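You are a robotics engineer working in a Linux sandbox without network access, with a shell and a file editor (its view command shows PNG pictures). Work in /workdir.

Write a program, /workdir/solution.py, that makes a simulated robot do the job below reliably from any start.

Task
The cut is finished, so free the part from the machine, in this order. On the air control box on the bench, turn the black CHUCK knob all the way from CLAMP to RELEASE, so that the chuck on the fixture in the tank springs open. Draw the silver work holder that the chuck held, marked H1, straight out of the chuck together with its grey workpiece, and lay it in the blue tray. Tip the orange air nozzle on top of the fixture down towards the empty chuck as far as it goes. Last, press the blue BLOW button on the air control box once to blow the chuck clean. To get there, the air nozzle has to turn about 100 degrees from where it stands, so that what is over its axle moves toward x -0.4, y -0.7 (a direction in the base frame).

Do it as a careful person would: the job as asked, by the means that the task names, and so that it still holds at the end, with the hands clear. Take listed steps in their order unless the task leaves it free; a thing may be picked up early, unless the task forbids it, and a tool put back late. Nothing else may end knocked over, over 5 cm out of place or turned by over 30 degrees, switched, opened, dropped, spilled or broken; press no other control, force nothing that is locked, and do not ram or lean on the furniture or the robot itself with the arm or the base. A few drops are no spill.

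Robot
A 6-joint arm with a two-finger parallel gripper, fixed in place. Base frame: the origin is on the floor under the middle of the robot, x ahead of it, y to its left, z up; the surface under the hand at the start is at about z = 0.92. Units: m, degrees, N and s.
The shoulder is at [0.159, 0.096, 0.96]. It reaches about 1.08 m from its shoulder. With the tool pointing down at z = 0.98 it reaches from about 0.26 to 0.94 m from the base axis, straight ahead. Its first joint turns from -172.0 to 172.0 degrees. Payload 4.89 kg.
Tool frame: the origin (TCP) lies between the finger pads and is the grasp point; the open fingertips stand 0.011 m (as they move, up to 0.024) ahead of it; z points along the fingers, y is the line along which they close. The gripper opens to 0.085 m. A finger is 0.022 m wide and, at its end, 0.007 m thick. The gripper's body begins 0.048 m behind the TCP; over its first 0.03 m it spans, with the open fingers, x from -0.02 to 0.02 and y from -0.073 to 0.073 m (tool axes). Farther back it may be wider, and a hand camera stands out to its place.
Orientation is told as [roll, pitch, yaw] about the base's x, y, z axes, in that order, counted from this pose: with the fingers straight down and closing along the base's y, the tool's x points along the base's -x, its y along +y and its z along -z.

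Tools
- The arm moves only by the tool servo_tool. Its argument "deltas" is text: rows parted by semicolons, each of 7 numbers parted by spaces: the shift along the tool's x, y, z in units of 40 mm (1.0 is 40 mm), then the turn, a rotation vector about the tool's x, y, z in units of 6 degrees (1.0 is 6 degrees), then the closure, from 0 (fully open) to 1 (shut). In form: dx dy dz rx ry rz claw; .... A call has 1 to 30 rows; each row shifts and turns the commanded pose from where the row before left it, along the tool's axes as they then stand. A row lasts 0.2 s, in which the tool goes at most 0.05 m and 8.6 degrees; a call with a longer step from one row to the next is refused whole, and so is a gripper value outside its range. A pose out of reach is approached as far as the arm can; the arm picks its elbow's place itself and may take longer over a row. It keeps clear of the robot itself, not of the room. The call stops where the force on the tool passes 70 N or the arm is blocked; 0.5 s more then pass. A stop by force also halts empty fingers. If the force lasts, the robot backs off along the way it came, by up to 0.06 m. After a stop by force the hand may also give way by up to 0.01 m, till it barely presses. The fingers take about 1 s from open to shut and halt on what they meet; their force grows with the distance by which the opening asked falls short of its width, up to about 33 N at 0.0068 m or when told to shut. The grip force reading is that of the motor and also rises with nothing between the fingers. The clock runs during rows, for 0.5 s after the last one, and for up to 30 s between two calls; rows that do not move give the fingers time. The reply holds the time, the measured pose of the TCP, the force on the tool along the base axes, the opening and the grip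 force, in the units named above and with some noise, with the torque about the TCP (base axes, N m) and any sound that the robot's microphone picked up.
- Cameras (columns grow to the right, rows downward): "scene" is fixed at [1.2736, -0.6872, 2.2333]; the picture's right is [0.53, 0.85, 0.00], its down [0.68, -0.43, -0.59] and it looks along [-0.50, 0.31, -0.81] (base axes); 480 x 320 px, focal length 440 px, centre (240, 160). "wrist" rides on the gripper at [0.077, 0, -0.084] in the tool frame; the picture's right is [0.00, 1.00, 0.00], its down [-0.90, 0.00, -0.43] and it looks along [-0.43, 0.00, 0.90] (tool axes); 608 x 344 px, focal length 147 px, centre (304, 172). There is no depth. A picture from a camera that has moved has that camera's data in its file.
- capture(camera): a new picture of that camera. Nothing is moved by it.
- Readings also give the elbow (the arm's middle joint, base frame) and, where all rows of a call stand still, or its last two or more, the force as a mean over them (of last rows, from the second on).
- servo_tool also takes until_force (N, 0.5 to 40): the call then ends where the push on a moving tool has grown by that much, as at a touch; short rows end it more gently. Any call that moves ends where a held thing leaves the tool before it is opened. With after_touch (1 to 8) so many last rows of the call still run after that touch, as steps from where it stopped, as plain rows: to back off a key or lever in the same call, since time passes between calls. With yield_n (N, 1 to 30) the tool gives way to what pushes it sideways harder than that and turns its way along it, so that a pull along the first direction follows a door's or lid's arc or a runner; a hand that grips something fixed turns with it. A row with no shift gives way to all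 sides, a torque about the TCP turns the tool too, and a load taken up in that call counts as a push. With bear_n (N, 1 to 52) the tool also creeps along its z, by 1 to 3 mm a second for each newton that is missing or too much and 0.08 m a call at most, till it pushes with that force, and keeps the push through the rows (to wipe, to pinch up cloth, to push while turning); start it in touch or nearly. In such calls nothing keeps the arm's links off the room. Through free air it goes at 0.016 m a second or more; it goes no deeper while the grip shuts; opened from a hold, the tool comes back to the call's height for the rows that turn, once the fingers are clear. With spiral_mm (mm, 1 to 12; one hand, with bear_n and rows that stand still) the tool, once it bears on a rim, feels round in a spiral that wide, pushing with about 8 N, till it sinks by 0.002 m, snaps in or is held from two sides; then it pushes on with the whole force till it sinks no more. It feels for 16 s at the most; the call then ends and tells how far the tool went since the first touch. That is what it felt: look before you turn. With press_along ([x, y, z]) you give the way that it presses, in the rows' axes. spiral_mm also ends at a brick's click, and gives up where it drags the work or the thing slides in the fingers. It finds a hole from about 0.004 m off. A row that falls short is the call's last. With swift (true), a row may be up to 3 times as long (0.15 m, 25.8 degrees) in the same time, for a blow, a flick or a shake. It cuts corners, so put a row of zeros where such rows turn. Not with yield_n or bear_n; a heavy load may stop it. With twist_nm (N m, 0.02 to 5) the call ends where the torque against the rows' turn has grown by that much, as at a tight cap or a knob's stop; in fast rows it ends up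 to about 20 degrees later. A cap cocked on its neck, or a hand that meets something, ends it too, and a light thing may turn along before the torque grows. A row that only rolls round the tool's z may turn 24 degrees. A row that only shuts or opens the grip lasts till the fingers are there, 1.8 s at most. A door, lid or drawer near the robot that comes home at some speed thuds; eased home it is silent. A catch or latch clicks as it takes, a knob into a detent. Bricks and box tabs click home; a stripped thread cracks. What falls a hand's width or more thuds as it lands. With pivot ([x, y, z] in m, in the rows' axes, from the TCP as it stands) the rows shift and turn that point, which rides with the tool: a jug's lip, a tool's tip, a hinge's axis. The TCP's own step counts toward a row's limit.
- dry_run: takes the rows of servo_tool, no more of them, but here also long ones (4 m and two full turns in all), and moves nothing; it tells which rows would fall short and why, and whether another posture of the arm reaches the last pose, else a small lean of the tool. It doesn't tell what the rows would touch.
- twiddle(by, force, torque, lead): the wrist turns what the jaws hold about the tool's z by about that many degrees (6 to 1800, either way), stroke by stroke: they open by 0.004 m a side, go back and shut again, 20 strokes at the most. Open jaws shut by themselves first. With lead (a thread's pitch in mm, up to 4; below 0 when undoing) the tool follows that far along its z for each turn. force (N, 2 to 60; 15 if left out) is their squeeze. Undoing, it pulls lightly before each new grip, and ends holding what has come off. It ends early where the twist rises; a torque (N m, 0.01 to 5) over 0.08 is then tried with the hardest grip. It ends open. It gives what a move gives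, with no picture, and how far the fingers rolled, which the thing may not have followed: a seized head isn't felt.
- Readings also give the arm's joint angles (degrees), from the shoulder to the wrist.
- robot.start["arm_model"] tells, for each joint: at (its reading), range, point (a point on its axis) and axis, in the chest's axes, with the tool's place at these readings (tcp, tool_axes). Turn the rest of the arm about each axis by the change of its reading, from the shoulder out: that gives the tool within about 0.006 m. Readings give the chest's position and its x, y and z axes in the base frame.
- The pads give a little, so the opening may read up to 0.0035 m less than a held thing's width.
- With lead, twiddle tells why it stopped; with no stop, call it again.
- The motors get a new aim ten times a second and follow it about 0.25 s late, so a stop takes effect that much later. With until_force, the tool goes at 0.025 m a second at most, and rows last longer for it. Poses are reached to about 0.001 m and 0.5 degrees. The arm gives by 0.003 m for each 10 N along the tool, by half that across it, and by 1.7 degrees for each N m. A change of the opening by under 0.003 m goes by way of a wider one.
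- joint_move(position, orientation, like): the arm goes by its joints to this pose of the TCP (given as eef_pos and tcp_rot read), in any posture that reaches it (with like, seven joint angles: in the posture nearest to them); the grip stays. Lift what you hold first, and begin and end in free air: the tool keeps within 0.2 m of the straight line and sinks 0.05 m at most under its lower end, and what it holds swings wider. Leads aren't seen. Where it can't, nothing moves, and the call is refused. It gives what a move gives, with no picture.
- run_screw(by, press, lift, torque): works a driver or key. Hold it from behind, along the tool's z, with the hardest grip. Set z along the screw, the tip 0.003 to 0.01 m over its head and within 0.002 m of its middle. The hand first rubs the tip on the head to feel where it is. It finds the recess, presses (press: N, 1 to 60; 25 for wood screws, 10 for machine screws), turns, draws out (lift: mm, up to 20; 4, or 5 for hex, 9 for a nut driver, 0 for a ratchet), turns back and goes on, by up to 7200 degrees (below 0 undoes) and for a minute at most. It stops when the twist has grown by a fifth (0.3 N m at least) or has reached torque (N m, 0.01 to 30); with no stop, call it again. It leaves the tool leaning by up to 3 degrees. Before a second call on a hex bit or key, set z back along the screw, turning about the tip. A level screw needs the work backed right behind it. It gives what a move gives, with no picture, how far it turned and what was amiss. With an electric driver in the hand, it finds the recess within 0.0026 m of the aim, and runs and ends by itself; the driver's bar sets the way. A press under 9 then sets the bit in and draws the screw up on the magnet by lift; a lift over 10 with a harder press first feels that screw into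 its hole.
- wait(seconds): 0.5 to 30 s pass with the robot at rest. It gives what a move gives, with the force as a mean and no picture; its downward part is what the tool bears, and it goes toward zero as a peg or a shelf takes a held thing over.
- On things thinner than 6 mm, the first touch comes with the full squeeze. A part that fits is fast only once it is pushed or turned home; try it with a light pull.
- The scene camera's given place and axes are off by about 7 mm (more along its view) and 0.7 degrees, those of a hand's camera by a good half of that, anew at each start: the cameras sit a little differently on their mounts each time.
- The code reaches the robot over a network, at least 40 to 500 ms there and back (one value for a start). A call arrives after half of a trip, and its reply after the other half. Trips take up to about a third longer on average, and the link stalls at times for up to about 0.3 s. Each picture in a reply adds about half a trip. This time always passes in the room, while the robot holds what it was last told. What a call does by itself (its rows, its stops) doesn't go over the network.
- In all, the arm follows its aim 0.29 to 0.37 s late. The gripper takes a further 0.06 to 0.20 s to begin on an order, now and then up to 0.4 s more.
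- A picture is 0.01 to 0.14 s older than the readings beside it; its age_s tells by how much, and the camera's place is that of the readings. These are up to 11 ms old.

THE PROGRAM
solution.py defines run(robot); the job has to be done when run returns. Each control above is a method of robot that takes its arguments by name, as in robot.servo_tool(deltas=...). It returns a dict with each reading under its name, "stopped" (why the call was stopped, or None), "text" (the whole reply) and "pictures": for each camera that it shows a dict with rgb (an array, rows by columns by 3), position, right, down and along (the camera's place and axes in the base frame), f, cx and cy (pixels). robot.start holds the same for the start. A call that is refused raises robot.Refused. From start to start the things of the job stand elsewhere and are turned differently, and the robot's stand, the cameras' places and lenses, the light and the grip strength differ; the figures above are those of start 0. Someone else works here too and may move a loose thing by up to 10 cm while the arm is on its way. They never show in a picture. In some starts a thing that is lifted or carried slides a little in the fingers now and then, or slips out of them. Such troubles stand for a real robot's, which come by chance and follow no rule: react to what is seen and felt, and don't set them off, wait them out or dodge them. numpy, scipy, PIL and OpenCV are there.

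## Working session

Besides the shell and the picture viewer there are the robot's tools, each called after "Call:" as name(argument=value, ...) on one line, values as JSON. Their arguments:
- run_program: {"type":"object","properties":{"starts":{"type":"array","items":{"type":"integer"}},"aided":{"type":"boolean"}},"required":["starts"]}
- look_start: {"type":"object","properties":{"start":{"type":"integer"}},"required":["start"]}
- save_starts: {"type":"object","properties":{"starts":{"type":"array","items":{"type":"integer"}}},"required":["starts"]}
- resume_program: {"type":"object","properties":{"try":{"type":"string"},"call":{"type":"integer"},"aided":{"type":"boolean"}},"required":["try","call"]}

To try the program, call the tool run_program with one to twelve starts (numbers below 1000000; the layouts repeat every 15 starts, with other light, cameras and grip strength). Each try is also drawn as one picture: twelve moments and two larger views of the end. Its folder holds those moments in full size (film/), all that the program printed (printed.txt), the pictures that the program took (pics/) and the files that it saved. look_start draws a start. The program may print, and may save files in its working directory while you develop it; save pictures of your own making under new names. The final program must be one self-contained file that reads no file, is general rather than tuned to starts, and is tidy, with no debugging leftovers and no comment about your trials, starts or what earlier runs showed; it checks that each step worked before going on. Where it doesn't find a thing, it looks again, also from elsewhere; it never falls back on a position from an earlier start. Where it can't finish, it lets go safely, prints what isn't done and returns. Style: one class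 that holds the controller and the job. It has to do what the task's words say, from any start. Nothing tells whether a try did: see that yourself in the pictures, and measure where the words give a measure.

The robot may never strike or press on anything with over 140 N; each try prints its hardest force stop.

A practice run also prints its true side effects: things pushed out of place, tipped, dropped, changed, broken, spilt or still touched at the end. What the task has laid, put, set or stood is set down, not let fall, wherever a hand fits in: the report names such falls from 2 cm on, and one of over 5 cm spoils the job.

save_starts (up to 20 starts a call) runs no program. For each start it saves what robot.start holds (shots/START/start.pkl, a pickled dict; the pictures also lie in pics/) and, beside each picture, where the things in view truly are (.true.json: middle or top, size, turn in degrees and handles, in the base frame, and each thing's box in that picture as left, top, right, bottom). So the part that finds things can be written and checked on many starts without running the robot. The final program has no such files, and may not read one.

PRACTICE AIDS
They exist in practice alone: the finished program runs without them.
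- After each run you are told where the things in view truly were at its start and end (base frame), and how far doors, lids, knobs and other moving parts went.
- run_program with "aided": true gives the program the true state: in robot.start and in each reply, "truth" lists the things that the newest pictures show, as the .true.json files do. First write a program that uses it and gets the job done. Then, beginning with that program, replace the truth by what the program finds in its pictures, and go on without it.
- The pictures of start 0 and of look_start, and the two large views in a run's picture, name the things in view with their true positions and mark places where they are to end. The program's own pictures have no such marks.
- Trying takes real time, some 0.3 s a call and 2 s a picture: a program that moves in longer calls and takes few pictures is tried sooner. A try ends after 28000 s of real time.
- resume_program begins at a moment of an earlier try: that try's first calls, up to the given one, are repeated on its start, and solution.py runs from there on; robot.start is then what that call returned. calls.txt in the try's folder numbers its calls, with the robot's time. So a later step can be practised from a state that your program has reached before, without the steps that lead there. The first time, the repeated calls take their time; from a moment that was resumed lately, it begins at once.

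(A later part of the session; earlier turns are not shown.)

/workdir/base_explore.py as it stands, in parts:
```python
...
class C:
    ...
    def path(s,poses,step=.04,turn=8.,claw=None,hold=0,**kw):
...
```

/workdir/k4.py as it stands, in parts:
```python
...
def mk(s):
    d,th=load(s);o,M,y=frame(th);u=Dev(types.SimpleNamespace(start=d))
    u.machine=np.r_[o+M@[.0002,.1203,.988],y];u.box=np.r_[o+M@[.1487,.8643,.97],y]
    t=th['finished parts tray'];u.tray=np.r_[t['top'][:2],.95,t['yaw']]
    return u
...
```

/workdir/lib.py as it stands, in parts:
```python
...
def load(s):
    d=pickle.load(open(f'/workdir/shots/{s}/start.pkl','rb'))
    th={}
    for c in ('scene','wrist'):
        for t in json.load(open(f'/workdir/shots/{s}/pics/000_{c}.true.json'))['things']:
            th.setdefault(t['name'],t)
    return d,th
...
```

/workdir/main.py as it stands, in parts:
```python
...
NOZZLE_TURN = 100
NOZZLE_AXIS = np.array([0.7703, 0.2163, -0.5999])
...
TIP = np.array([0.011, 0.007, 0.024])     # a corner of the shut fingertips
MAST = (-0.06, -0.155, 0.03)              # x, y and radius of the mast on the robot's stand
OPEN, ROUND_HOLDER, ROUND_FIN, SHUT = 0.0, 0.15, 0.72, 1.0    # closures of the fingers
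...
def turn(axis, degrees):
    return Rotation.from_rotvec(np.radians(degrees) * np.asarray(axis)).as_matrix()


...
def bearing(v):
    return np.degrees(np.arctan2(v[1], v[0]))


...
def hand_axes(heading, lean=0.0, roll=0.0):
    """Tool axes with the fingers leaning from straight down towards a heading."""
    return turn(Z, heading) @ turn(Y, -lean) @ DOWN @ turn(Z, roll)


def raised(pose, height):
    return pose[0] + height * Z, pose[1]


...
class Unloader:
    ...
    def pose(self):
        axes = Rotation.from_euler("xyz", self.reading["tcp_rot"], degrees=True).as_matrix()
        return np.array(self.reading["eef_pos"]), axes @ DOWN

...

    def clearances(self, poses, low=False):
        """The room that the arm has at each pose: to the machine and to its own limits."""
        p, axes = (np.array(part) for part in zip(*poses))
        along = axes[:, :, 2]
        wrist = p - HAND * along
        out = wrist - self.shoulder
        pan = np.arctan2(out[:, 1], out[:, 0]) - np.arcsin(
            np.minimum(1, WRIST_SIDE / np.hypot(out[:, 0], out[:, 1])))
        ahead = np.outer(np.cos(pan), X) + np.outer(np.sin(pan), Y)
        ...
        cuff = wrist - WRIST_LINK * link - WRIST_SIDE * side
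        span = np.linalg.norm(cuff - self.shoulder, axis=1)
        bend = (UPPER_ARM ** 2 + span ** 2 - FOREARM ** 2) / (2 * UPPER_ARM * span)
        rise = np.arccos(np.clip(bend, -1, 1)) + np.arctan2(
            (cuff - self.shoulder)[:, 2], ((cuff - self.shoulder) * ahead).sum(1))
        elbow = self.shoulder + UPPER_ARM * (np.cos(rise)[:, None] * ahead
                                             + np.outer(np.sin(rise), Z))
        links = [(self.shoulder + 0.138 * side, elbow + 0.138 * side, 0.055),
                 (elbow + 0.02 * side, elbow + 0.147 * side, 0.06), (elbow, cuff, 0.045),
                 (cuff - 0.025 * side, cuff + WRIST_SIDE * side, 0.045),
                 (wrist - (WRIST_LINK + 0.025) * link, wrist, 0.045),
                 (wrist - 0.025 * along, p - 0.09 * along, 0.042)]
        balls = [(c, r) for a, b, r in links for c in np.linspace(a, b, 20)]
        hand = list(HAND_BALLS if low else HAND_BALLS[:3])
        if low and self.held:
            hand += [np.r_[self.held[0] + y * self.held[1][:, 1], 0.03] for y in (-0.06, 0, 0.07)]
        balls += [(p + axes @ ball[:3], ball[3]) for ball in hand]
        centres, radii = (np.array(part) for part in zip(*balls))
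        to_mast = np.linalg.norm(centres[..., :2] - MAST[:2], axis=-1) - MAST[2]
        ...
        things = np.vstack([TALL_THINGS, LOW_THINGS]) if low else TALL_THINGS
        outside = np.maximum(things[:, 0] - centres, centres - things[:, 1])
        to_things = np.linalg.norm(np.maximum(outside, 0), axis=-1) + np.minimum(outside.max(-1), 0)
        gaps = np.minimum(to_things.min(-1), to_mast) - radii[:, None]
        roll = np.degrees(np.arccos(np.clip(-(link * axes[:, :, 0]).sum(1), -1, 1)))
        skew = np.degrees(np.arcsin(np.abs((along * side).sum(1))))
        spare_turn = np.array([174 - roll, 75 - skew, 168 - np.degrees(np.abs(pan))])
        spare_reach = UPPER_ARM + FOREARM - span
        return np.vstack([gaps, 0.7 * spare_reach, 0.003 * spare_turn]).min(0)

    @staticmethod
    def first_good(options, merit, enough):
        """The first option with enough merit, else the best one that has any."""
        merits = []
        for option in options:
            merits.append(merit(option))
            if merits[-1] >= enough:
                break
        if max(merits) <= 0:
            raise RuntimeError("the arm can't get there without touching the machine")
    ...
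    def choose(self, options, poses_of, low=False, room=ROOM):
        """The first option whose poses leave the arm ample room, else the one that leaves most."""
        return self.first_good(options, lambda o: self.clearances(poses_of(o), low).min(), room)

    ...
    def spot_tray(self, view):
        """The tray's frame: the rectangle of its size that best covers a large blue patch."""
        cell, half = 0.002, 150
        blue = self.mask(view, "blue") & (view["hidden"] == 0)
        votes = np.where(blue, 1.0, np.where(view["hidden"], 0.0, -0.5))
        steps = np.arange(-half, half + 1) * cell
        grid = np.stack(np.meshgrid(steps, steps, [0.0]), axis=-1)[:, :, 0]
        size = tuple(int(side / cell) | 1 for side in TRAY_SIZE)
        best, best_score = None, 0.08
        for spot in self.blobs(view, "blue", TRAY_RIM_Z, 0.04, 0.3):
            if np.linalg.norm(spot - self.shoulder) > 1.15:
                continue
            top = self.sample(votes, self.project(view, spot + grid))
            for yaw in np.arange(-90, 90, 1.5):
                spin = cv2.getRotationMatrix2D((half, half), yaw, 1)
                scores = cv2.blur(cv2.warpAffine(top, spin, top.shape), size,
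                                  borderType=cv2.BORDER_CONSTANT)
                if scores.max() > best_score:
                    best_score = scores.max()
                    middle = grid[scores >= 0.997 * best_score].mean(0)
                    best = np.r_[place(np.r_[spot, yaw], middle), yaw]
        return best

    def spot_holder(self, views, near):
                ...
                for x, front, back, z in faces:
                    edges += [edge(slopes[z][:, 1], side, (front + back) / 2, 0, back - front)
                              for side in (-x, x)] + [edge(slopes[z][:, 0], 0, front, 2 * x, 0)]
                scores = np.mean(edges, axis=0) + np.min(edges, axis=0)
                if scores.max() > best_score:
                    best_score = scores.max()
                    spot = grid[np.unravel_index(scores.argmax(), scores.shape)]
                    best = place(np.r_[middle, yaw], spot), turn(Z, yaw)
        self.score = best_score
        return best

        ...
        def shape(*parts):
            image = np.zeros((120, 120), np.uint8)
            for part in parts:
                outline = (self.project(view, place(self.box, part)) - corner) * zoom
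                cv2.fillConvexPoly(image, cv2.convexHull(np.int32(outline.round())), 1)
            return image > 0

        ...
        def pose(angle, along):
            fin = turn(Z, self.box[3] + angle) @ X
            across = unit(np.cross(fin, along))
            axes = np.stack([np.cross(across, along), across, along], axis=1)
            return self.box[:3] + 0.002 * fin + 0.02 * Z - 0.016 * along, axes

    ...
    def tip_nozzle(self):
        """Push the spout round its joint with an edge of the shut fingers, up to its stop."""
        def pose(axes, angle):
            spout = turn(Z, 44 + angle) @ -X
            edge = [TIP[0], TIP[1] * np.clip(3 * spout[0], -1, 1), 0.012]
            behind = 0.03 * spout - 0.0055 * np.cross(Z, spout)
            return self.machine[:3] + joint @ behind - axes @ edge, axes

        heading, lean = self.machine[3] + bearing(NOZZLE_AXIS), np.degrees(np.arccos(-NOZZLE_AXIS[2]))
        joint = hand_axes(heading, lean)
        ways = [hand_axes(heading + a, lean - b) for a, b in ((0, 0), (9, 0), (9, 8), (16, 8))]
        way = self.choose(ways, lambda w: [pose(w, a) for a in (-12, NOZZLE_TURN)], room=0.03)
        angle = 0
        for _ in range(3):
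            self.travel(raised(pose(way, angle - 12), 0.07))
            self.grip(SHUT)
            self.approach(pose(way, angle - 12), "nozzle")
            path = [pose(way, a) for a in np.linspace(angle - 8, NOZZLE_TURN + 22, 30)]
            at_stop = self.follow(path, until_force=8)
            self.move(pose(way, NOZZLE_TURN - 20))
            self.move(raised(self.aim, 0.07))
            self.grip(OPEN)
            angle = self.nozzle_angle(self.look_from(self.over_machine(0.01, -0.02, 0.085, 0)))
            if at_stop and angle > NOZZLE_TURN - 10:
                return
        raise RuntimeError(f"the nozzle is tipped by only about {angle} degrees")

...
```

```bash
cd /workdir && cat fake.py; echo ------; cat mk.sh; echo ------; cat dbg.py; echo ------; cat exp.py; echo ------; cat rep.py; echo -----; cat k4.py; echo -----; cat t3.py; echo ----; cat off.py; echo ----; cat show.py
```

```text
from k4 import *
import sys
class Fake(Unloader):
    def follow(s,poses,step=.03,rest=0,**g):
        if poses:
            pp=[s.aim]+poses;fine=[]
            for a,b in zip(pp,pp[1:]):
                sp=Rotation.from_matrix(a[1].T@b[1]).as_rotvec(degrees=True)
                fine+=[(a[0]+(b[0]-a[0])*t,a[1]@turn(sp,t)) for t in (.5,1)]
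            if g.get('until_force') not in (9,10):
                s.mins[s.stage]=min(s.mins.get(s.stage,1),s.clearances(fine).min());s.rows+=len(poses)
            s.aim=poses[-1]
        if g.get('until_force')==9: s.aim=raised(s.aim,.02)
        s.reading=dict(width=.05,text='click',wrist_force=[0,0,0])
        return g.get('until_force') in (9,10) or g.get('until_force')==8 and len(poses)>5
    def pose(s): return s.aim if hasattr(s,'aim') else super().pose()
    def look(s,c='wrist'): return None
    def search(s,spot,name,v): return s.true[name]+(np.r_[s.rng.normal(0,.012,2),0,s.rng.normal(0,2)] if name!='tray' else 0)
    def fit_machine(s,*a,**k): s.machine=s.true['fixture'];return True
    def fit_box(s,*a): s.box=s.true['control box'];return True
    def spot_box(s,v): return None
    def knob_angle(s,v): return 90
    def nozzle_angle(s,v): return 100
    def let_go(s):
        if s.held: p,R=s.aim;s.lies=(p+R@s.held[0],R@s.held[1])
        super().let_go()
    def spot_holder(s,v,n): return s.lies
def valid(m,t):
    c=(place(t,[[x*.12,y*.085,0] for x in np.linspace(-1,1,7) for y in np.linspace(-1,1,7)])-m[:3])@turn(Z,m[3])
    return c[:,1].min()>.252 and c[:,0].min()>-.29 and not((c[:,0]>.09)&(c[:,1]>.6)&(c[:,1]<.9)).any() and c[:,1].max()<.93
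def sim(s,seed,moved):
    t=mk(s);u=Fake(t.robot);u.rng=np.random.default_rng(seed*15+s);u.mins={};u.rows=0
    u.true={'fixture':t.machine,'control box':t.box,'tray':t.tray}
    try:
        for n in ('survey','turn_knob','draw_holder','lay_holder','tip_nozzle','press_blow','withdraw'):
            u.stage=n
            if n=='lay_holder' and moved:
                while 1:
                    q=t.tray+np.r_[turn(Z,u.rng.uniform(0,360))@X*u.rng.uniform(.05,.1),u.rng.uniform(-15,15)]
                    if valid(t.machine,q):break
                u.true['tray']=q
            getattr(u,n)()
    except RuntimeError as e: u.mins[n]=-1
    return {k[:6]:round(v*1000) for k,v in u.mins.items()},u.rows,(((u.true['tray']-t.machine)[:3]@turn(Z,t.machine[3]))[:2].round(3),round(wrap(2*(u.true['tray']-t.machine)[3])/2))
if __name__=='__main__':
    from multiprocessing import Pool
    with Pool(4) as P:
        for s,r in enumerate(P.starmap(sim,[(s,0,0) for s in range(15)])): print(s,*r)
        J=[(s,k,1) for s in range(15) for k in range(1,int(sys.argv[1]))]
        for j,r in zip(J,P.starmap(sim,J)):
            if min(r[0].values())<9: print(j,*r)
------
cat main.py dbg.py exp.py > solution.py && python3 -m py_compile solution.py
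------


import pickle, time, traceback
np.set_printoptions(precision=4, suppress=True, linewidth=200)
class Dev(Unloader):
    log = []
    def look(self, camera="wrist"):
        pic = self.robot.capture(camera=camera)["pictures"][camera]
        self.log.append(dict(name=str(len(self.log)), pic=pic, camera=camera, held=self.held, mount=self.mount, box=self.box, machine=self.machine, tray=self.tray, pose=self.pose()))
        print('    pic', len(self.log) - 1)
        return self.view(pic, camera)
    def survey(self):
        super().survey(); print('    FIT', self.machine, self.box, self.mount, self.tray)
    def knob_angle(self, v):
        a = super().knob_angle(v); print('    knob', a, *[Unloader.knob_angle(self, [x]) for x in v]); return a
    def nozzle_angle(self, v):
        a = super().nozzle_angle(v); print('    nozzle', a); return a
    def see_tray(self):
        super().see_tray(); print('    tray', self.tray)
    def see_holder(self, near):
        h = super().see_holder(near); print('    lying', h[0][:2].round(3), round(bearing(h[1][:, 0])), 'room %.3f' % self.room_in_tray(h)); return h
    def set_down(self, low):
        r = super().set_down(low); print('    high %.4f' % (self.pose()[0][2] - low[0][2] - .02), r); return r
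    def fit_box(self, v):
        r = super().fit_box(v); print('    fit_box', r, self.box); return r
    def fit_machine(self, v, calibrate):
        r = super().fit_machine(v, calibrate); print('    fit_machine', r, self.machine); return r
    def follow(self, poses, step=0.03, rest=0, **guard):
        goal = poses[-1] if poses else self.aim
        cl = self.clearances(poses).min() if poses and self.machine is not None and guard.get('until_force') not in (9, 10) else 0
        try: return super().follow(poses, step, rest, **guard)
        finally:
            r = self.reading; p, R = self.pose()
            fr = np.zeros(4) if self.machine is None else self.box if self.box is not None and np.linalg.norm(p - self.box[:3]) < .2 else self.machine
            f = lambda v, k=1, n=1: np.round(turn(Z, -fr[3]) @ np.array(v) * k, n).tolist()
            extra = [l[:200].replace('the force on the tool changed by as much as was asked', 'touch').split('; the commanded')[0] for l in r['text'].split('\n') if l.split(':')[0] not in ('t','eef_pos','tcp_rot','wrist_force','wrist_torque','width','grip_force','joint angles','elbow','chest position','chest axes','mean force',"joints allow a turn about the tool's z of")]
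            print(r['t'], f(p - fr[:3], 1000), 'e', f(p - goal[0], 1000), '%.1f' % np.degrees(Rotation.from_matrix(R @ goal[1].T).magnitude()), 'lean %d' % round(np.degrees(np.arccos(-goal[1][2, 2].clip(-1, 1)))), 'cl %d' % (cl * 1000), 'F', f(self.force()), 'Tz', r['wrist_torque'][2], 'w', r['width'], r['grip_force'], *extra)
------
def run(robot):
    import io, contextlib
    u = Dev(robot); buf = io.StringIO()
    try:
        with contextlib.redirect_stdout(buf):
            u.work()
    finally:
        t = buf.getvalue()
        print([l[-200:] for l in t.split('\n') if l.startswith(('Stopped', 'The hand')) or 'leant' in l] or 'OK')
        open('trace.txt', 'w').write(t)
        pickle.dump(u.log, open('log.pkl', 'wb'))
------
import sys,glob,re
from off import *
for d in sorted(glob.glob(f'runs/{sys.argv[1]}*'),key=lambda d:(d[:8],int(d.split('start')[1]))):
    s=int(d.split('start')[1]);_,th=load(s%15);o,M,y=frame(th)
    t=open(d+'/trace.txt').read()
    m=re.search(r'FIT (.*)',t);out=[d[5:]]
    if m:
        v=[np.array(x.split(),float) for x in re.findall(r'\[(.*?)\]',m.group(1))]
        out+=[err(v[0],np.r_[o+M@[.0002,.1203,.988],y]).round(1),err(v[1],np.r_[o+M@[.1487,.8643,.97],y]).round(1)]
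    out+=[x.strip() for x in re.findall(r'    (?:high|knob -?\d|nozzle|button|lying|hold ).*',t)]
    out+=set(re.findall(r'heard: (?!click)\w+|leant on|hardest press[^N]*N|left the \w+',t))
    out+=['mincl',min(int(x) for x in re.findall(r' cl (-?\d+)',t) if x!='0')]
    print(*out)
-----
from off import *
def mk(s):
    d,th=load(s);o,M,y=frame(th);u=Dev(types.SimpleNamespace(start=d))
    u.machine=np.r_[o+M@[.0002,.1203,.988],y];u.box=np.r_[o+M@[.1487,.8643,.97],y]
    t=th['finished parts tray'];u.tray=np.r_[t['top'][:2],.95,t['yaw']]
    return u
def fork(u,z,a):
    f=turn(Z,u.box[3]+a)@X; y=unit(np.cross(f,z)); R=np.stack([np.cross(y,z),y,z],1)
    return place(u.box,[0,0,.023])-.016*z,R
if __name__=='__main__':
  for s in range(15):
    u=mk(s);out=[]
    for need in (.025,.015,.008):
        best=None
        for h in range(0,91,10):
            for L in range(0,61,5):
                z=hand_axes(u.box[3]+h,L)[:,2]
                side=[np.degrees(np.arcsin(np.sin(np.radians(L))*abs(np.sin(np.radians(a-h))))) for a in (0,90)]
                if best and max(side)>=best[0]: continue
                c=u.clearance([fork(u,z,a) for a in (0,50,105)])
                if c>need: best=(round(max(side)),h,L,round(c*1000))
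        out.append(best)
    print(s,(turn(Z,-u.box[3])@(u.shoulder-u.box[:3])).round(3),out)
-----
from off import *
import glob,time
for d in sorted(glob.glob('runs/01[012]_*')):
    try: u,L,V,tm,tb=setup(d[5:])
    except Exception as e: continue
    k=[i for i in range(1,len(L)) if L[i-1]['held'] and not L[i]['held']]
    if not k: continue
    k=k[0];u.mount=L[k]['mount'];u.tray=L[k]['tray'];u.box=L[k]['box'];p,R=L[k]['pose'];held=L[k-1]['held']
    t=time.time();h=u.spot_holder([V[k]],p);sc=u.score
    u.spot_holder([V[4]],u.tray)
    print(d,(((h[0]-p)@h[1])[:2]*1000).round(),round(wrap(bearing(h[1][:,0])-bearing((R@held[1])[:,0]))),'%.3f  empty %.3f room %.3f'%(sc,u.score,u.room_in_tray(h)),round(time.time()-t,1))
----
import types,pickle,re
from lib import load,frame
exec(open('main.py').read()+open('dbg.py').read())
def setup(run):
    s=int(re.search(r'start(\d+)',run).group(1));d,th=load(s%15);o,M,y=frame(th);u=Dev(types.SimpleNamespace(start=d))
    L=pickle.load(open(f'runs/{run}/log.pkl','rb'));V=[]
    for l in L: u.held=l.get('held');V.append(u.view(l['pic'],'wrist' if l['pic']['f']<200 else 'scene'))
    u.held=None
    return u,L,V,np.r_[o+M@[.0002,.1203,.988],y],np.r_[o+M@[.1487,.8643,.97],y]
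def err(f,t): return np.r_[turn(Z,-t[3])@(f-t)[:3]*1000,f[3]-t[3]].round(2)
----
import pickle,cv2,numpy as np,sys
def m(run,names,f,k=2,box=(104,504,0,280),cols=2):
    L=pickle.load(open(f'runs/{run}/log.pkl','rb'))
    D={l['name']:l['pic']['rgb'] for l in L}
    ims=[cv2.resize(D[n][box[2]:box[3],box[0]:box[1]],None,fx=k,fy=k,interpolation=cv2.INTER_CUBIC) for n in names]
    cv2.imwrite(f,np.vstack([np.hstack(ims[i:i+cols]) for i in range(0,len(ims),cols)])[:,:,::-1])
```

```bash
cd /workdir && cp main.py main_v0.py && python3 - <<'E'
s=open('main.py').read()
s=s.replace('''        best, best_score = None, 0.0
        for yaw in np.arange(0, 360, 3):''','''        best, best_score = None, 0.42
        for yaw in np.arange(0, 360, 3):''').replace('''        self.score = best_score
''','')
s=s.replace('''        ways = [hand_axes(heading + a, lean - b) for a, b in ((0, 0), (9, 0), (9, 8), (16, 8))]
        way = self.choose(ways, lambda w: [pose(w, a) for a in (-12, NOZZLE_TURN)], room=0.03)
''','''        ways = [hand_axes(heading + a, lean - b) for a, b in ((0, 0), (9, 0), (9, 8), (16, 8), (0, 15))]
        way = self.choose(ways, lambda w: [raised(pose(w, a), height) for a in (-12, NOZZLE_TURN)
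                                           for height in (0, 0.07)], room=0.03)
''')
open('main.py','w').write(s)
f=open('fake.py').read()
f=f.replace("s.reading=dict(width=.05,","s.reading=dict(width=.05 if s.stage in ('turn_knob','draw_holder','lay_holder') else 0,")
open('fake.py','w').write(f)
E
time python3 fake.py 1
```

```text
0 {'survey': 25, 'turn_k': 18, 'draw_h': 29, 'lay_ho': 36, 'tip_no': 32, 'press_': 54, 'withdr': 58} 489 (array([-0.079,  0.749]), 79)
1 {'survey': 24, 'turn_k': 18, 'draw_h': 29, 'lay_ho': 48, 'tip_no': 37, 'press_': 17, 'withdr': 23} 505 (array([-0.16 ,  0.611]), 10)
2 {'survey': 23, 'turn_k': 19, 'draw_h': 29, 'lay_ho': 28, 'tip_no': 34, 'press_': 23, 'withdr': 28} 494 (array([-0.066,  0.442]), 3)
3 {'survey': 13, 'turn_k': 16, 'draw_h': 30, 'lay_ho': 55, 'tip_no': 37, 'press_': 60, 'withdr': 63} 489 (array([-0.074,  0.734]), -35)
4 {'survey': 30, 'turn_k': 26, 'draw_h': 23, 'lay_ho': 20, 'tip_no': 3, 'press_': 40, 'withdr': 78} 418 (array([-0.12 ,  0.411]), -4)
5 {'survey': 23, 'turn_k': 17, 'draw_h': 30, 'lay_ho': 60, 'tip_no': 42, 'press_': 17, 'withdr': 22} 518 (array([-0.155,  0.634]), 75)
6 {'survey': 23, 'turn_k': 15, 'draw_h': 25, 'lay_ho': 34, 'tip_no': 33, 'press_': 65, 'withdr': 68} 480 (array([-0.056,  0.631]), 65)
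7 {'survey': 26, 'turn_k': 20, 'draw_h': 31, 'lay_ho': 23, 'tip_no': 36, 'press_': 19, 'withdr': 24} 506 (array([-0.166,  0.428]), -24)
8 {'survey': 25, 'turn_k': 14, 'draw_h': 32, 'lay_ho': 27, 'tip_no': 35, 'press_': 16, 'withdr': 21} 471 (array([-0.048,  0.357]), 2)
9 {'survey': 38, 'turn_k': 31, 'draw_h': 23, 'lay_ho': 52, 'tip_no': 31, 'press_': 78, 'withdr': 78} 434 (array([-0.14 ,  0.679]), 24)
10 {'survey': 30, 'turn_k': 17, 'draw_h': 23, 'lay_ho': 18, 'tip_no': 12, 'press_': 60, 'withdr': 78} 439 (array([-0.072,  0.708]), 27)
11 {'survey': 23, 'turn_k': 15, 'draw_h': 25, 'lay_ho': 34, 'tip_no': 33, 'press_': 65, 'withdr': 68} 476 (array([-0.092,  0.611]), -63)
12 {'survey': 14, 'turn_k': 18, 'draw_h': 31, 'lay_ho': 49, 'tip_no': 41, 'press_': 16, 'withdr': 21} 533 (array([-0.068,  0.6  ]), -3)
13 {'survey': 23, 'turn_k': 16, 'draw_h': 31, 'lay_ho': 40, 'tip_no': 45, 'press_': 19, 'withdr': 24} 506 (array([-0.097,  0.477]), -81)
14 {'survey': 25, 'turn_k': 14, 'draw_h': 32, 'lay_ho': 51, 'tip_no': 39, 'press_': 16, 'withdr': 21} 512 (array([-0.154,  0.678]), -29)
real	0m3.949s
user	0m7.580s
sys	0m0.124s
```

```bash
cd /workdir && cat > k7.py <<'E'
from k4 import *
import inspect,textwrap
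src=open('main.py').read()
a=src.index('    def clearances');b=src.index('    @staticmethod\n    def first_good')
body=textwrap.dedent(src[a:b]).replace("return np.vstack([gaps, 0.7 * spare_reach, 0.003 * spare_turn]).min(0)","""A=np.vstack([gaps, 0.7 * spare_reach, 0.003 * spare_turn]);out=[]
    for j in range(A.shape[1]):
        i=A[:,j].argmin();n=len(gaps)
        if i>=n: name=['reach','roll','skew','pan'][i-n]
        else: name=(['upper','elbow','fore','w1','w2','hand'][i//20] if i<120 else 'ball%d'%(i-120))+'-'+('mast' if to_mast[i,j]<to_things[i,j].min() else str(to_things[i,j].argmin()))
        out.append((round(A[i,j]*1000),name))
    return out""").replace('def clearances','def why')
exec(body)
if __name__=='__main__':
  for s in (4,10,9):
    u=mk(s);self=u
    heading, lean = self.machine[3] + bearing(NOZZLE_AXIS), np.degrees(np.arccos(-NOZZLE_AXIS[2]))
    joint = hand_axes(heading, lean)
    def pose(axes, angle):
        spout = turn(Z, 44 + angle) @ -X
        edge = [TIP[0], TIP[1] * np.clip(3 * spout[0], -1, 1), 0.012]
        behind = 0.03 * spout - 0.0055 * np.cross(Z, spout)
        return self.machine[:3] + joint @ behind - axes @ edge, axes
    print(s,((u.shoulder-u.machine[:3])@turn(Z,u.machine[3])).round(3),u.machine)
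    for a,b in ((0, 0), (9, 0), (9, 8), (16, 8), (0, 15),(9,15),(16,15),(25,8),(25,15),(9,22),(0,22),(16,22)):
        w=hand_axes(heading+a,lean-b)
        print(a,b,why(u,[raised(pose(w,an),h) for h in (0,.04,.07) for an in (-12,100)]))
E
python3 k7.py
```

```text
4 [-0.564  0.365 -0.028] [  0.2002  -0.6571   0.988  -45.    ]
0 0 [(-6, 'w2-0'), (-11, 'fore-mast'), (0, 'fore-mast'), (-11, 'fore-mast'), (0, 'fore-mast'), (-11, 'fore-mast')]
9 0 [(-2, 'fore-mast'), (-12, 'fore-mast'), (-2, 'fore-mast'), (-12, 'fore-mast'), (-2, 'fore-mast'), (-12, 'fore-mast')]
9 8 [(5, 'fore-mast'), (-5, 'fore-mast'), (5, 'fore-mast'), (-5, 'fore-mast'), (5, 'fore-mast'), (-4, 'fore-mast')]
16 8 [(5, 'fore-mast'), (-4, 'fore-mast'), (5, 'fore-mast'), (-4, 'fore-mast'), (5, 'fore-mast'), (-4, 'fore-mast')]
0 15 [(14, 'fore-mast'), (4, 'fore-mast'), (14, 'fore-mast'), (4, 'fore-mast'), (14, 'fore-mast'), (3, 'fore-mast')]
9 15 [(12, 'fore-mast'), (3, 'fore-mast'), (12, 'fore-mast'), (3, 'fore-mast'), (13, 'fore-mast'), (3, 'fore-mast')]
16 15 [(12, 'fore-mast'), (3, 'fore-mast'), (12, 'fore-mast'), (3, 'fore-mast'), (12, 'fore-mast'), (3, 'fore-mast')]
25 8 [(5, 'fore-mast'), (-2, 'fore-mast'), (5, 'fore-mast'), (-3, 'fore-mast'), (5, 'fore-mast'), (-3, 'fore-mast')]
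25 15 [(12, 'fore-mast'), (4, 'fore-mast'), (12, 'fore-mast'), (3, 'fore-mast'), (12, 'fore-mast'), (4, 'fore-mast')]
9 22 [(20, 'fore-mast'), (10, 'fore-mast'), (20, 'fore-mast'), (10, 'fore-mast'), (20, 'fore-mast'), (10, 'fore-mast')]
0 22 [(22, 'fore-mast'), (11, 'fore-mast'), (22, 'fore-mast'), (11, 'fore-mast'), (22, 'fore-mast'), (11, 'fore-mast')]
16 22 [(19, 'fore-mast'), (10, 'fore-mast'), (19, 'fore-mast'), (10, 'fore-mast'), (19, 'fore-mast'), (10, 'fore-mast')]
10 [-0.564  0.265 -0.028] [  0.2712  -0.5861   0.988  -45.    ]
0 0 [(5, 'w2-0'), (5, 'fore-mast'), (13, 'w2-0'), (5, 'fore-mast'), (18, 'fore-mast'), (5, 'fore-mast')]
9 0 [(15, 'fore-mast'), (3, 'fore-mast'), (15, 'fore-mast'), (3, 'fore-mast'), (15, 'fore-mast'), (4, 'fore-mast')]
9 8 [(23, 'fore-mast'), (12, 'fore-mast'), (23, 'fore-mast'), (12, 'fore-mast'), (23, 'fore-mast'), (12, 'fore-mast')]
16 8 [(21, 'fore-mast'), (11, 'fore-mast'), (22, 'fore-mast'), (11, 'fore-mast'), (21, 'fore-mast'), (12, 'fore-mast')]
0 15 [(17, 'w2-0'), (21, 'fore-mast'), (33, 'fore-mast'), (21, 'fore-mast'), (33, 'fore-mast'), (21, 'fore-mast')]
9 15 [(30, 'fore-mast'), (19, 'fore-mast'), (30, 'fore-mast'), (20, 'fore-mast'), (30, 'fore-mast'), (19, 'fore-mast')]
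16 15 [(29, 'fore-mast'), (19, 'fore-mast'), (29, 'fore-mast'), (19, 'fore-mast'), (29, 'fore-mast'), (19, 'fore-mast')]
25 8 [(21, 'fore-mast'), (12, 'fore-mast'), (21, 'fore-mast'), (12, 'fore-mast'), (21, 'fore-mast'), (12, 'fore-mast')]
25 15 [(28, 'fore-mast'), (19, 'fore-mast'), (28, 'fore-mast'), (19, 'fore-mast'), (28, 'fore-mast'), (19, 'fore-mast')]
9 22 [(38, 'fore-mast'), (27, 'fore-mast'), (38, 'fore-mast'), (27, 'fore-mast'), (38, 'fore-mast'), (27, 'fore-mast')]
0 22 [(35, 'w2-0'), (25, 'w2-0'), (40, 'fore-mast'), (29, 'fore-mast'), (40, 'fore-mast'), (29, 'fore-mast')]
16 22 [(36, 'fore-mast'), (27, 'fore-mast'), (37, 'fore-mast'), (27, 'fore-mast'), (36, 'fore-mast'), (27, 'fore-mast')]
9 [-0.564  0.379 -0.028] [ 0.7271  0.1302  0.988  45.    ]
0 0 [(-7, 'w2-0'), (20, 'w2-0'), (14, 'w2-0'), (21, 'w2-0'), (39, 'w2-0'), (33, 'w2-0')]
9 0 [(25, 'w2-0'), (45, 'w2-0'), (50, 'w2-0'), (54, 'w2-0'), (66, 'skew'), (66, 'skew')]
9 8 [(32, 'w2-0'), (40, 'w2-0'), (64, 'w2-0'), (58, 'w2-0'), (91, 'skew'), (78, 'w2-0')]
16 8 [(56, 'w2-0'), (62, 'w2-0'), (87, 'w2-0'), (82, 'w2-0'), (90, 'skew'), (90, 'skew')]
0 15 [(20, 'w2-0'), (15, 'w2-0'), (57, 'w2-0'), (39, 'w2-0'), (86, 'w2-0'), (64, 'w2-0')]
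9 15 [(43, 'w2-0'), (39, 'w2-0'), (79, 'w2-0'), (64, 'w2-0'), (107, 'w2-0'), (87, 'w2-0')]
16 15 [(63, 'w2-0'), (59, 'w2-0'), (91, 'ball1-2'), (83, 'w2-0'), (111, 'skew'), (99, 'ball1-2')]
25 8 [(71, 'ball1-2'), (85, 'upper-0'), (92, 'skew'), (92, 'ball1-2'), (92, 'skew'), (94, 'skew')]
25 15 [(72, 'ball1-2'), (81, 'ball1-2'), (96, 'ball1-2'), (91, 'ball1-2'), (112, 'skew'), (104, 'upper-0')]
9 22 [(59, 'w2-0'), (43, 'w2-0'), (94, 'ball1-2'), (72, 'w2-0'), (118, 'ball1-2'), (97, 'w2-0')]
0 22 [(41, 'w2-0'), (22, 'w2-0'), (79, 'w2-0'), (53, 'w2-0'), (108, 'w2-0'), (79, 'w2-0')]
16 22 [(69, 'ball1-2'), (60, 'w2-0'), (95, 'ball1-2'), (84, 'ball1-2'), (114, 'ball2-3'), (100, 'ball1-2')]
```

```bash
cd /workdir && ls runs; tail -22 runs/*start4/trace.txt | cut -c1-260; ls runs/*start12; cat runs/*start12/trace.txt | cut -c1-330 | tail -12
```

```text
002_start5
003_start3
004_start9
005_start9
009_start13
010_start0
010_start13
010_start4
011_start1
011_start2
011_start3
011_start4
011_start5
011_start6
011_start7
012_start10
012_start11
012_start12
012_start13
012_start14
012_start6
012_start8
012_start9
    tray [  0.4058  -0.2827   0.95   -49.5   ]
    room 0.0205
136.5 [14.0, -2.7, 101.0] e [-0.6, -2.4, 2.3] 0.5 lean 53 cl 48 F [0.3, -0.2, 0.4] T [0.02, 0.02, 0.0] w 0.0847 0.0
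139.3 [14.0, -2.6, 100.9] e [-0.6, -2.3, 2.2] 0.5 lean 53 cl 0 F [-0.0, -0.1, 0.0] T [0.04, 0.01, -0.02] w 0.0002 33.2
141.7 [12.8, -0.4, 35.7] e [-1.8, -0.1, -3.0] 0.3 lean 53 cl 15 F [-0.1, 0.1, -0.0] T [0.01, 0.01, 0.01] w 0.0002 33.2 the forearm leant on something, up to 7 N
143.3 [14.8, -0.9, 38.9] e [0.1, -0.6, 0.2] 0.3 lean 53 cl 15 F [-0.1, 0.1, -0.3] T [0.01, 0.01, -0.02] w 0.0002 32.7 the forearm leant on something, up to 7 N
149.4 [-3.3, -33.9, 2.7] e [10.4, -9.7, 8.9] 0.4 lean 53 cl 17 F [1.6, -0.0, 1.2] T [0.02, 0.01, -0.01] w 0.0002 32.7 stopped in row 26: the force on the tool changed by as much as was asked; the commanded pose now lies on the row's line, as far along as the t
151.0 [-0.5, -36.3, 6.7] e [0.0, 0.1, 0.5] 0.3 lean 53 cl 47 F [0.1, -0.1, 0.4] T [0.07, -0.0, 0.03] w 0.0002 33.5
153.1 [-0.7, -36.5, 75.3] e [-0.2, -0.0, -0.9] 0.5 lean 53 cl 62 F [-0.0, 0.2, 0.1] T [0.01, -0.0, 0.0] w 0.0002 32.9
155.7 [-0.7, -36.5, 75.2] e [-0.2, -0.0, -1.0] 0.6 lean 53 cl 0 F [0.0, -0.0, -0.1] T [-0.01, 0.03, -0.03] w 0.0849 0.0
159.1 [9.6, -20.3, 85.2] e [-0.4, -0.3, 0.2] 0.2 lean 0 cl 71 F [-0.6, -0.1, -0.1] T [0.01, -0.01, -0.03] w 0.0849 0.1
    pic 15
    nozzle 96 True
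168.0 [-6.7, -66.2, 106.5] e [3.5, -1.2, -1.9] 0.2 lean 25 cl 26 F [0.1, 0.2, 0.1] T [0.02, -0.02, 0.04] w 0.0849 0.0
170.7 [-6.7, -66.2, 106.5] e [3.5, -1.2, -1.9] 0.2 lean 25 cl 0 F [0.1, -0.0, 0.0] T [0.0, -0.01, 0.01] w 0.0 22.8
173.1 [-11.9, -64.9, 44.9] e [-1.7, 0.2, 0.5] 0.2 lean 25 cl 108 F [0.1, -0.1, -0.0] T [-0.0, 0.03, -0.01] w 0.0 22.7
174.7 [-9.7, -65.0, 44.3] e [0.4, 0.0, -0.1] 0.5 lean 25 cl 108 F [0.2, -0.3, 0.1] T [-0.01, 0.03, -0.03] w 0.0 22.6
179.8 [-9.0, -63.6, 32.6] e [1.1, 1.4, 12.2] 0.2 lean 25 cl 84 F [-0.4, -0.1, 3.1] T [-0.01, 0.01, -0.01] w 0.0 31.0 heard: click stopped in row 22: the force on the tool changed by as much as was asked; the commanded pose now lies on the row's line, as far al
    button True 0.0058 True
181.8 [-8.3, -64.9, 105.9] e [1.9, 0.2, -2.5] 0.2 lean 25 cl 124 F [-0.3, -0.0, 0.2] T [0.01, -0.02, 0.02] w 0.0 22.6
184.8 [-8.4, -64.8, 105.8] e [1.8, 0.2, -2.6] 0.2 lean 25 cl 0 F [0.2, 0.0, 0.0] T [-0.01, -0.02, 0.01] w 0.0853 0.0
187.6 [-14.9, 606.0, 243.7] e [0.3, -2.6, 0.8] 0.3 lean 0 cl 78 F [-1.0, -0.0, 0.3] T [0.02, 0.01, 0.02] w 0.0853 0.1
calls.txt
film
film.png
log.pkl
pics
printed.txt
solution.py
trace.txt
    torque [0.03, 0.45, -0.53]
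    pic 8
47.8 [-4.0, -5.2, 38.8] e [-0.4, 1.5, 1.3] 1.2 lean 35 cl 0 F [0.3, 0.2, 0.1] T [-0.0, -0.01, -0.02] w 0.0232 0.0
49.7 [-3.5, -7.0, 95.1] e [0.2, -0.3, -2.4] 0.3 lean 35 cl 22 F [0.4, 0.6, 0.8] T [0.01, 0.01, 0.0] w 0.0232 0.0
52.1 [-3.4, -7.1, 95.6] e [0.2, -0.4, -1.9] 0.2 lean 35 cl 0 F [-0.0, -0.1, -0.1] T [0.01, -0.0, 0.01] w 0.0853 0.1
54.6 [-19.4, 0.6, 111.0] e [0.6, 0.6, 1.0] 0.2 lean 35 cl 23 F [0.2, -0.0, 0.1] T [-0.0, -0.03, 0.0] w 0.0853 0.1
    pic 9
    knob 88
64.5 [0.4, -167.0, 32.8] e [0.4, -1.0, -0.2] 0.2 lean 21 cl 37 F [-0.0, -0.4, -0.5] T [0.0, 0.0, 0.02] w 0.0853 0.0
66.8 [-0.2, -165.1, -30.5] e [-0.2, 0.9, 1.5] 0.2 lean 21 cl 40 F [0.2, -0.4, -0.1] T [0.02, -0.03, 0.03] w 0.0853 0.0
68.2 [0.3, -166.4, -31.4] e [0.3, -0.5, 0.6] 0.3 lean 21 cl 40 F [-0.2, 0.2, -0.1] T [0.02, 0.02, 0.02] w 0.0853 0.1
70.0 [0.3, -166.7, -42.4] e [0.3, -0.7, 34.6] 0.7 lean 21 cl 29 F [0.1, 0.6, 3.0] T [0.03, 0.13, -0.01] w 0.0853 0.4 stopped in row 5: the force on the tool changed by as much as was asked; the commanded pose now lies on the row's line, as far along as the tool got
```

View /workdir/start0/pics/000_scene.png

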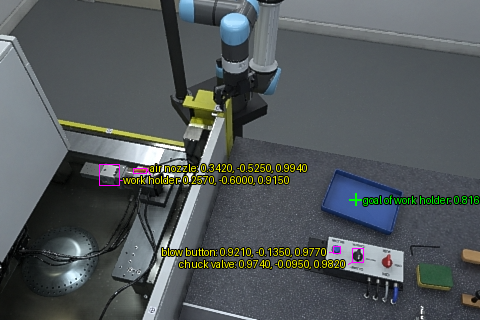

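```bash
cd /workdir && head -12 runs/012_start12/trace.txt | cut -c1-420; grep -h "leant" runs/012_start9/trace.txt runs/012_start10/trace.txt | cut -c1-250; head -c 1500 runs/012_start12/calls.txt
```

```text
1.5 [-235.1, 270.0, 291.9] e [-215.1, 320.0, 151.9] 34.6 lean 0 cl 98 F [-0.6, -0.8, 0.3] T [-0.04, -0.02, -0.03] w 0.0852 0.1 out of reach, approached as far as the arm can: row 3 (row 3: the arm would meet the robot's body; short by 0.011 m and 1.0 degrees)
    pic 0
2.9 [-235.1, 270.0, 291.9] e [-235.1, 310.0, 211.9] 45.4 lean 0 cl 80 F [-0.9, 0.8, -0.5] T [0.01, -0.01, 0.01] w 0.0852 0.1 out of reach, approached as far as the arm can: row 1 (row 1: the arm would meet the robot's body; short by 0.035 m and 3.0 degrees)
    pic 1
4.3 [-235.1, 270.0, 291.9] e [-235.1, 250.0, 211.9] 124.6 lean 0 cl 80 F [-0.4, -0.0, 0.5] T [0.01, -0.01, -0.03] w 0.0852 0.0 out of reach, approached as far as the arm can: row 1 (row 1: the arm would meet the robot's body; short by 0.023 m and 7.0 degrees)
    pic 2
5.7 [-235.1, 270.0, 291.9] e [-235.1, 330.0, 211.9] 124.6 lean 0 cl 80 F [-0.3, -0.2, -0.2] T [0.03, -0.03, -0.03] w 0.0852 0.1 out of reach, approached as far as the arm can: row 1 (row 1: the arm would meet the robot's body; short by 0.026 m and 7.0 degrees)
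    pic 3
    machine 0.2888 45.8511 0.0116 0.0
11.0 [-99.1, 2.3, 123.4] e [0.9, 2.3, 3.4] 0.3 lean 25 cl 28 F [0.5, 0.5, 0.3] T [-0.01, -0.05, 0.0] w 0.0852 0.2
    pic 4
    box 0.1029 [40, 36, 26, 18]
139.4 [15.1, -0.9, 39.8] e [0.4, -0.6, 1.1] 0.4 lean 53 cl 15 F [-0.2, -0.5, 0.2] T [0.01, 0.01, 0.02] w 0.0001 16.1 the forearm leant on something, up to 19 N
141.0 [14.5, 0.5, 38.1] e [-0.1, 0.8, -0.6] 0.3 lean 53 cl 15 F [0.1, 0.1, 0.1] T [-0.01, 0.02, -0.02] w 0.0001 16.5 the forearm leant on something, up to 20 N
1 1.5 s servo_tool
2 1.7 s capture
3 2.9 s servo_tool
4 3.1 s capture
5 4.3 s servo_tool
6 4.5 s capture
7 5.7 s servo_tool
8 5.9 s capture
9 11.0 s servo_tool
10 11.2 s capture
11 16.4 s servo_tool
12 16.6 s capture
13 20.6 s servo_tool
14 20.9 s capture
15 24.9 s servo_tool
16 25.1 s capture
17 30.2 s servo_tool
18 32.7 s servo_tool
19 34.7 s servo_tool
20 36.1 s servo_tool
21 38.0 s servo_tool
22 42.4 s servo_tool
23 45.2 s servo_tool
24 45.5 s capture
25 47.8 s servo_tool
26 49.7 s servo_tool
27 52.1 s servo_tool
28 54.6 s servo_tool
29 54.8 s capture
30 61.9 s servo_tool
31 64.5 s servo_tool
32 66.8 s servo_tool
33 68.2 s servo_tool
34 70.0 s servo_tool
35 70.2 s capture
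36 70.5 s capture
```

```bash
cd /workdir && python3 - <<'E'
s=open('main.py').read()
s=s.replace('''                 (elbow + 0.02 * side, elbow + 0.147 * side, 0.06), (elbow, cuff, 0.045),
''','''                 (elbow + 0.02 * side, elbow + 0.147 * side, 0.06),
                 (elbow + 0.007 * side, cuff + 0.007 * side, 0.04),
''')
s=s.replace("((0, 0), (9, 0), (9, 8), (16, 8), (0, 15))]","((0, 0), (9, 0), (9, 8), (9, 15))]")
open('main.py','w').write(s)
E
python3 - <<'E'
import os;os.chdir('/workdir')
import sys;sys.path.insert(0,'.')
from k7 import *
L=pickle.load(open('runs/012_start12/log.pkl','rb'))
u=mk(12)
print(L[0].keys())
print(why(u,[L[0]['pose']]), why(u,[u.pose()]))
for s in range(15):
    u=mk(s);print(s,why(u,[u.pose()]),end=' ')
E
python3 fake.py 1
```

```text
dict_keys(['name', 'pic', 'camera', 'held', 'mount', 'box', 'machine', 'tray', 'pose'])
[(-15, 'elbow-mast')] [(6, 'elbow-mast')]
0 [(131, 'fore-mast')] 1 [(87, 'fore-mast')] 2 [(71, 'elbow-mast')] 3 [(7, 'elbow-mast')] 4 [(129, 'reach')] 5 [(126, 'reach')] 6 [(54, 'elbow-mast')] 7 [(65, 'elbow-mast')] 8 [(130, 'reach')] 9 [(115, 'upper-5')] 10 [(98, 'reach')] 11 [(112, 'elbow-mast')] 12 [(6, 'elbow-mast')] 13 [(26, 'elbow-mast')] 14 [(111, 'elbow-mast')] 0 {'survey': 25, 'turn_k': 18, 'draw_h': 29, 'lay_ho': 44, 'tip_no': 36, 'press_': 54, 'withdr': 58} 491 (array([-0.079,  0.749]), 79)
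1 {'survey': 24, 'turn_k': 18, 'draw_h': 29, 'lay_ho': 55, 'tip_no': 37, 'press_': 17, 'withdr': 23} 503 (array([-0.16 ,  0.611]), 10)
2 {'survey': 23, 'turn_k': 19, 'draw_h': 29, 'lay_ho': 28, 'tip_no': 34, 'press_': 23, 'withdr': 28} 494 (array([-0.066,  0.442]), 3)
3 {'survey': 13, 'turn_k': 16, 'draw_h': 30, 'lay_ho': 55, 'tip_no': 37, 'press_': 60, 'withdr': 63} 489 (array([-0.074,  0.734]), -35)
4 {'survey': 34, 'turn_k': 26, 'draw_h': 23, 'lay_ho': 23, 'tip_no': 9, 'press_': 48, 'withdr': 78} 424 (array([-0.12 ,  0.411]), -4)
5 {'survey': 23, 'turn_k': 17, 'draw_h': 30, 'lay_ho': 60, 'tip_no': 42, 'press_': 17, 'withdr': 22} 518 (array([-0.155,  0.634]), 75)
6 {'survey': 23, 'turn_k': 15, 'draw_h': 25, 'lay_ho': 34, 'tip_no': 33, 'press_': 65, 'withdr': 68} 480 (array([-0.056,  0.631]), 65)
7 {'survey': 26, 'turn_k': 20, 'draw_h': 31, 'lay_ho': 23, 'tip_no': 36, 'press_': 19, 'withdr': 24} 506 (array([-0.166,  0.428]), -24)
8 {'survey': 25, 'turn_k': 14, 'draw_h': 32, 'lay_ho': 27, 'tip_no': 35, 'press_': 16, 'withdr': 21} 471 (array([-0.048,  0.357]), 2)
9 {'survey': 38, 'turn_k': 31, 'draw_h': 23, 'lay_ho': 52, 'tip_no': 31, 'press_': 78, 'withdr': 78} 434 (array([-0.14 ,  0.679]), 24)
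10 {'survey': 30, 'turn_k': 17, 'draw_h': 23, 'lay_ho': 30, 'tip_no': 31, 'press_': 67, 'withdr': 78} 438 (array([-0.072,  0.708]), 27)
11 {'survey': 23, 'turn_k': 15, 'draw_h': 25, 'lay_ho': 34, 'tip_no': 33, 'press_': 65, 'withdr': 68} 476 (array([-0.092,  0.611]), -63)
12 {'survey': 14, 'turn_k': 18, 'draw_h': 31, 'lay_ho': 49, 'tip_no': 41, 'press_': 16, 'withdr': 21} 533 (array([-0.068,  0.6  ]), -3)
13 {'survey': 23, 'turn_k': 16, 'draw_h': 31, 'lay_ho': 40, 'tip_no': 45, 'press_': 19, 'withdr': 24} 506 (array([-0.097,  0.477]), -81)
14 {'survey': 25, 'turn_k': 14, 'draw_h': 32, 'lay_ho': 59, 'tip_no': 39, 'press_': 16, 'withdr': 21} 512 (array([-0.154,  0.678]), -29)
```

```bash
cd /workdir && sed -i 's/^MAST = (-0.06, -0.155, 0.03) /MAST = (-0.06, -0.155, 0.025)/' main.py && grep -n "^MAST" main.py && sh mk.sh
```

```text
87:MAST = (-0.06, -0.155, 0.025)             # x, y and radius of the mast on the robot's stand
```

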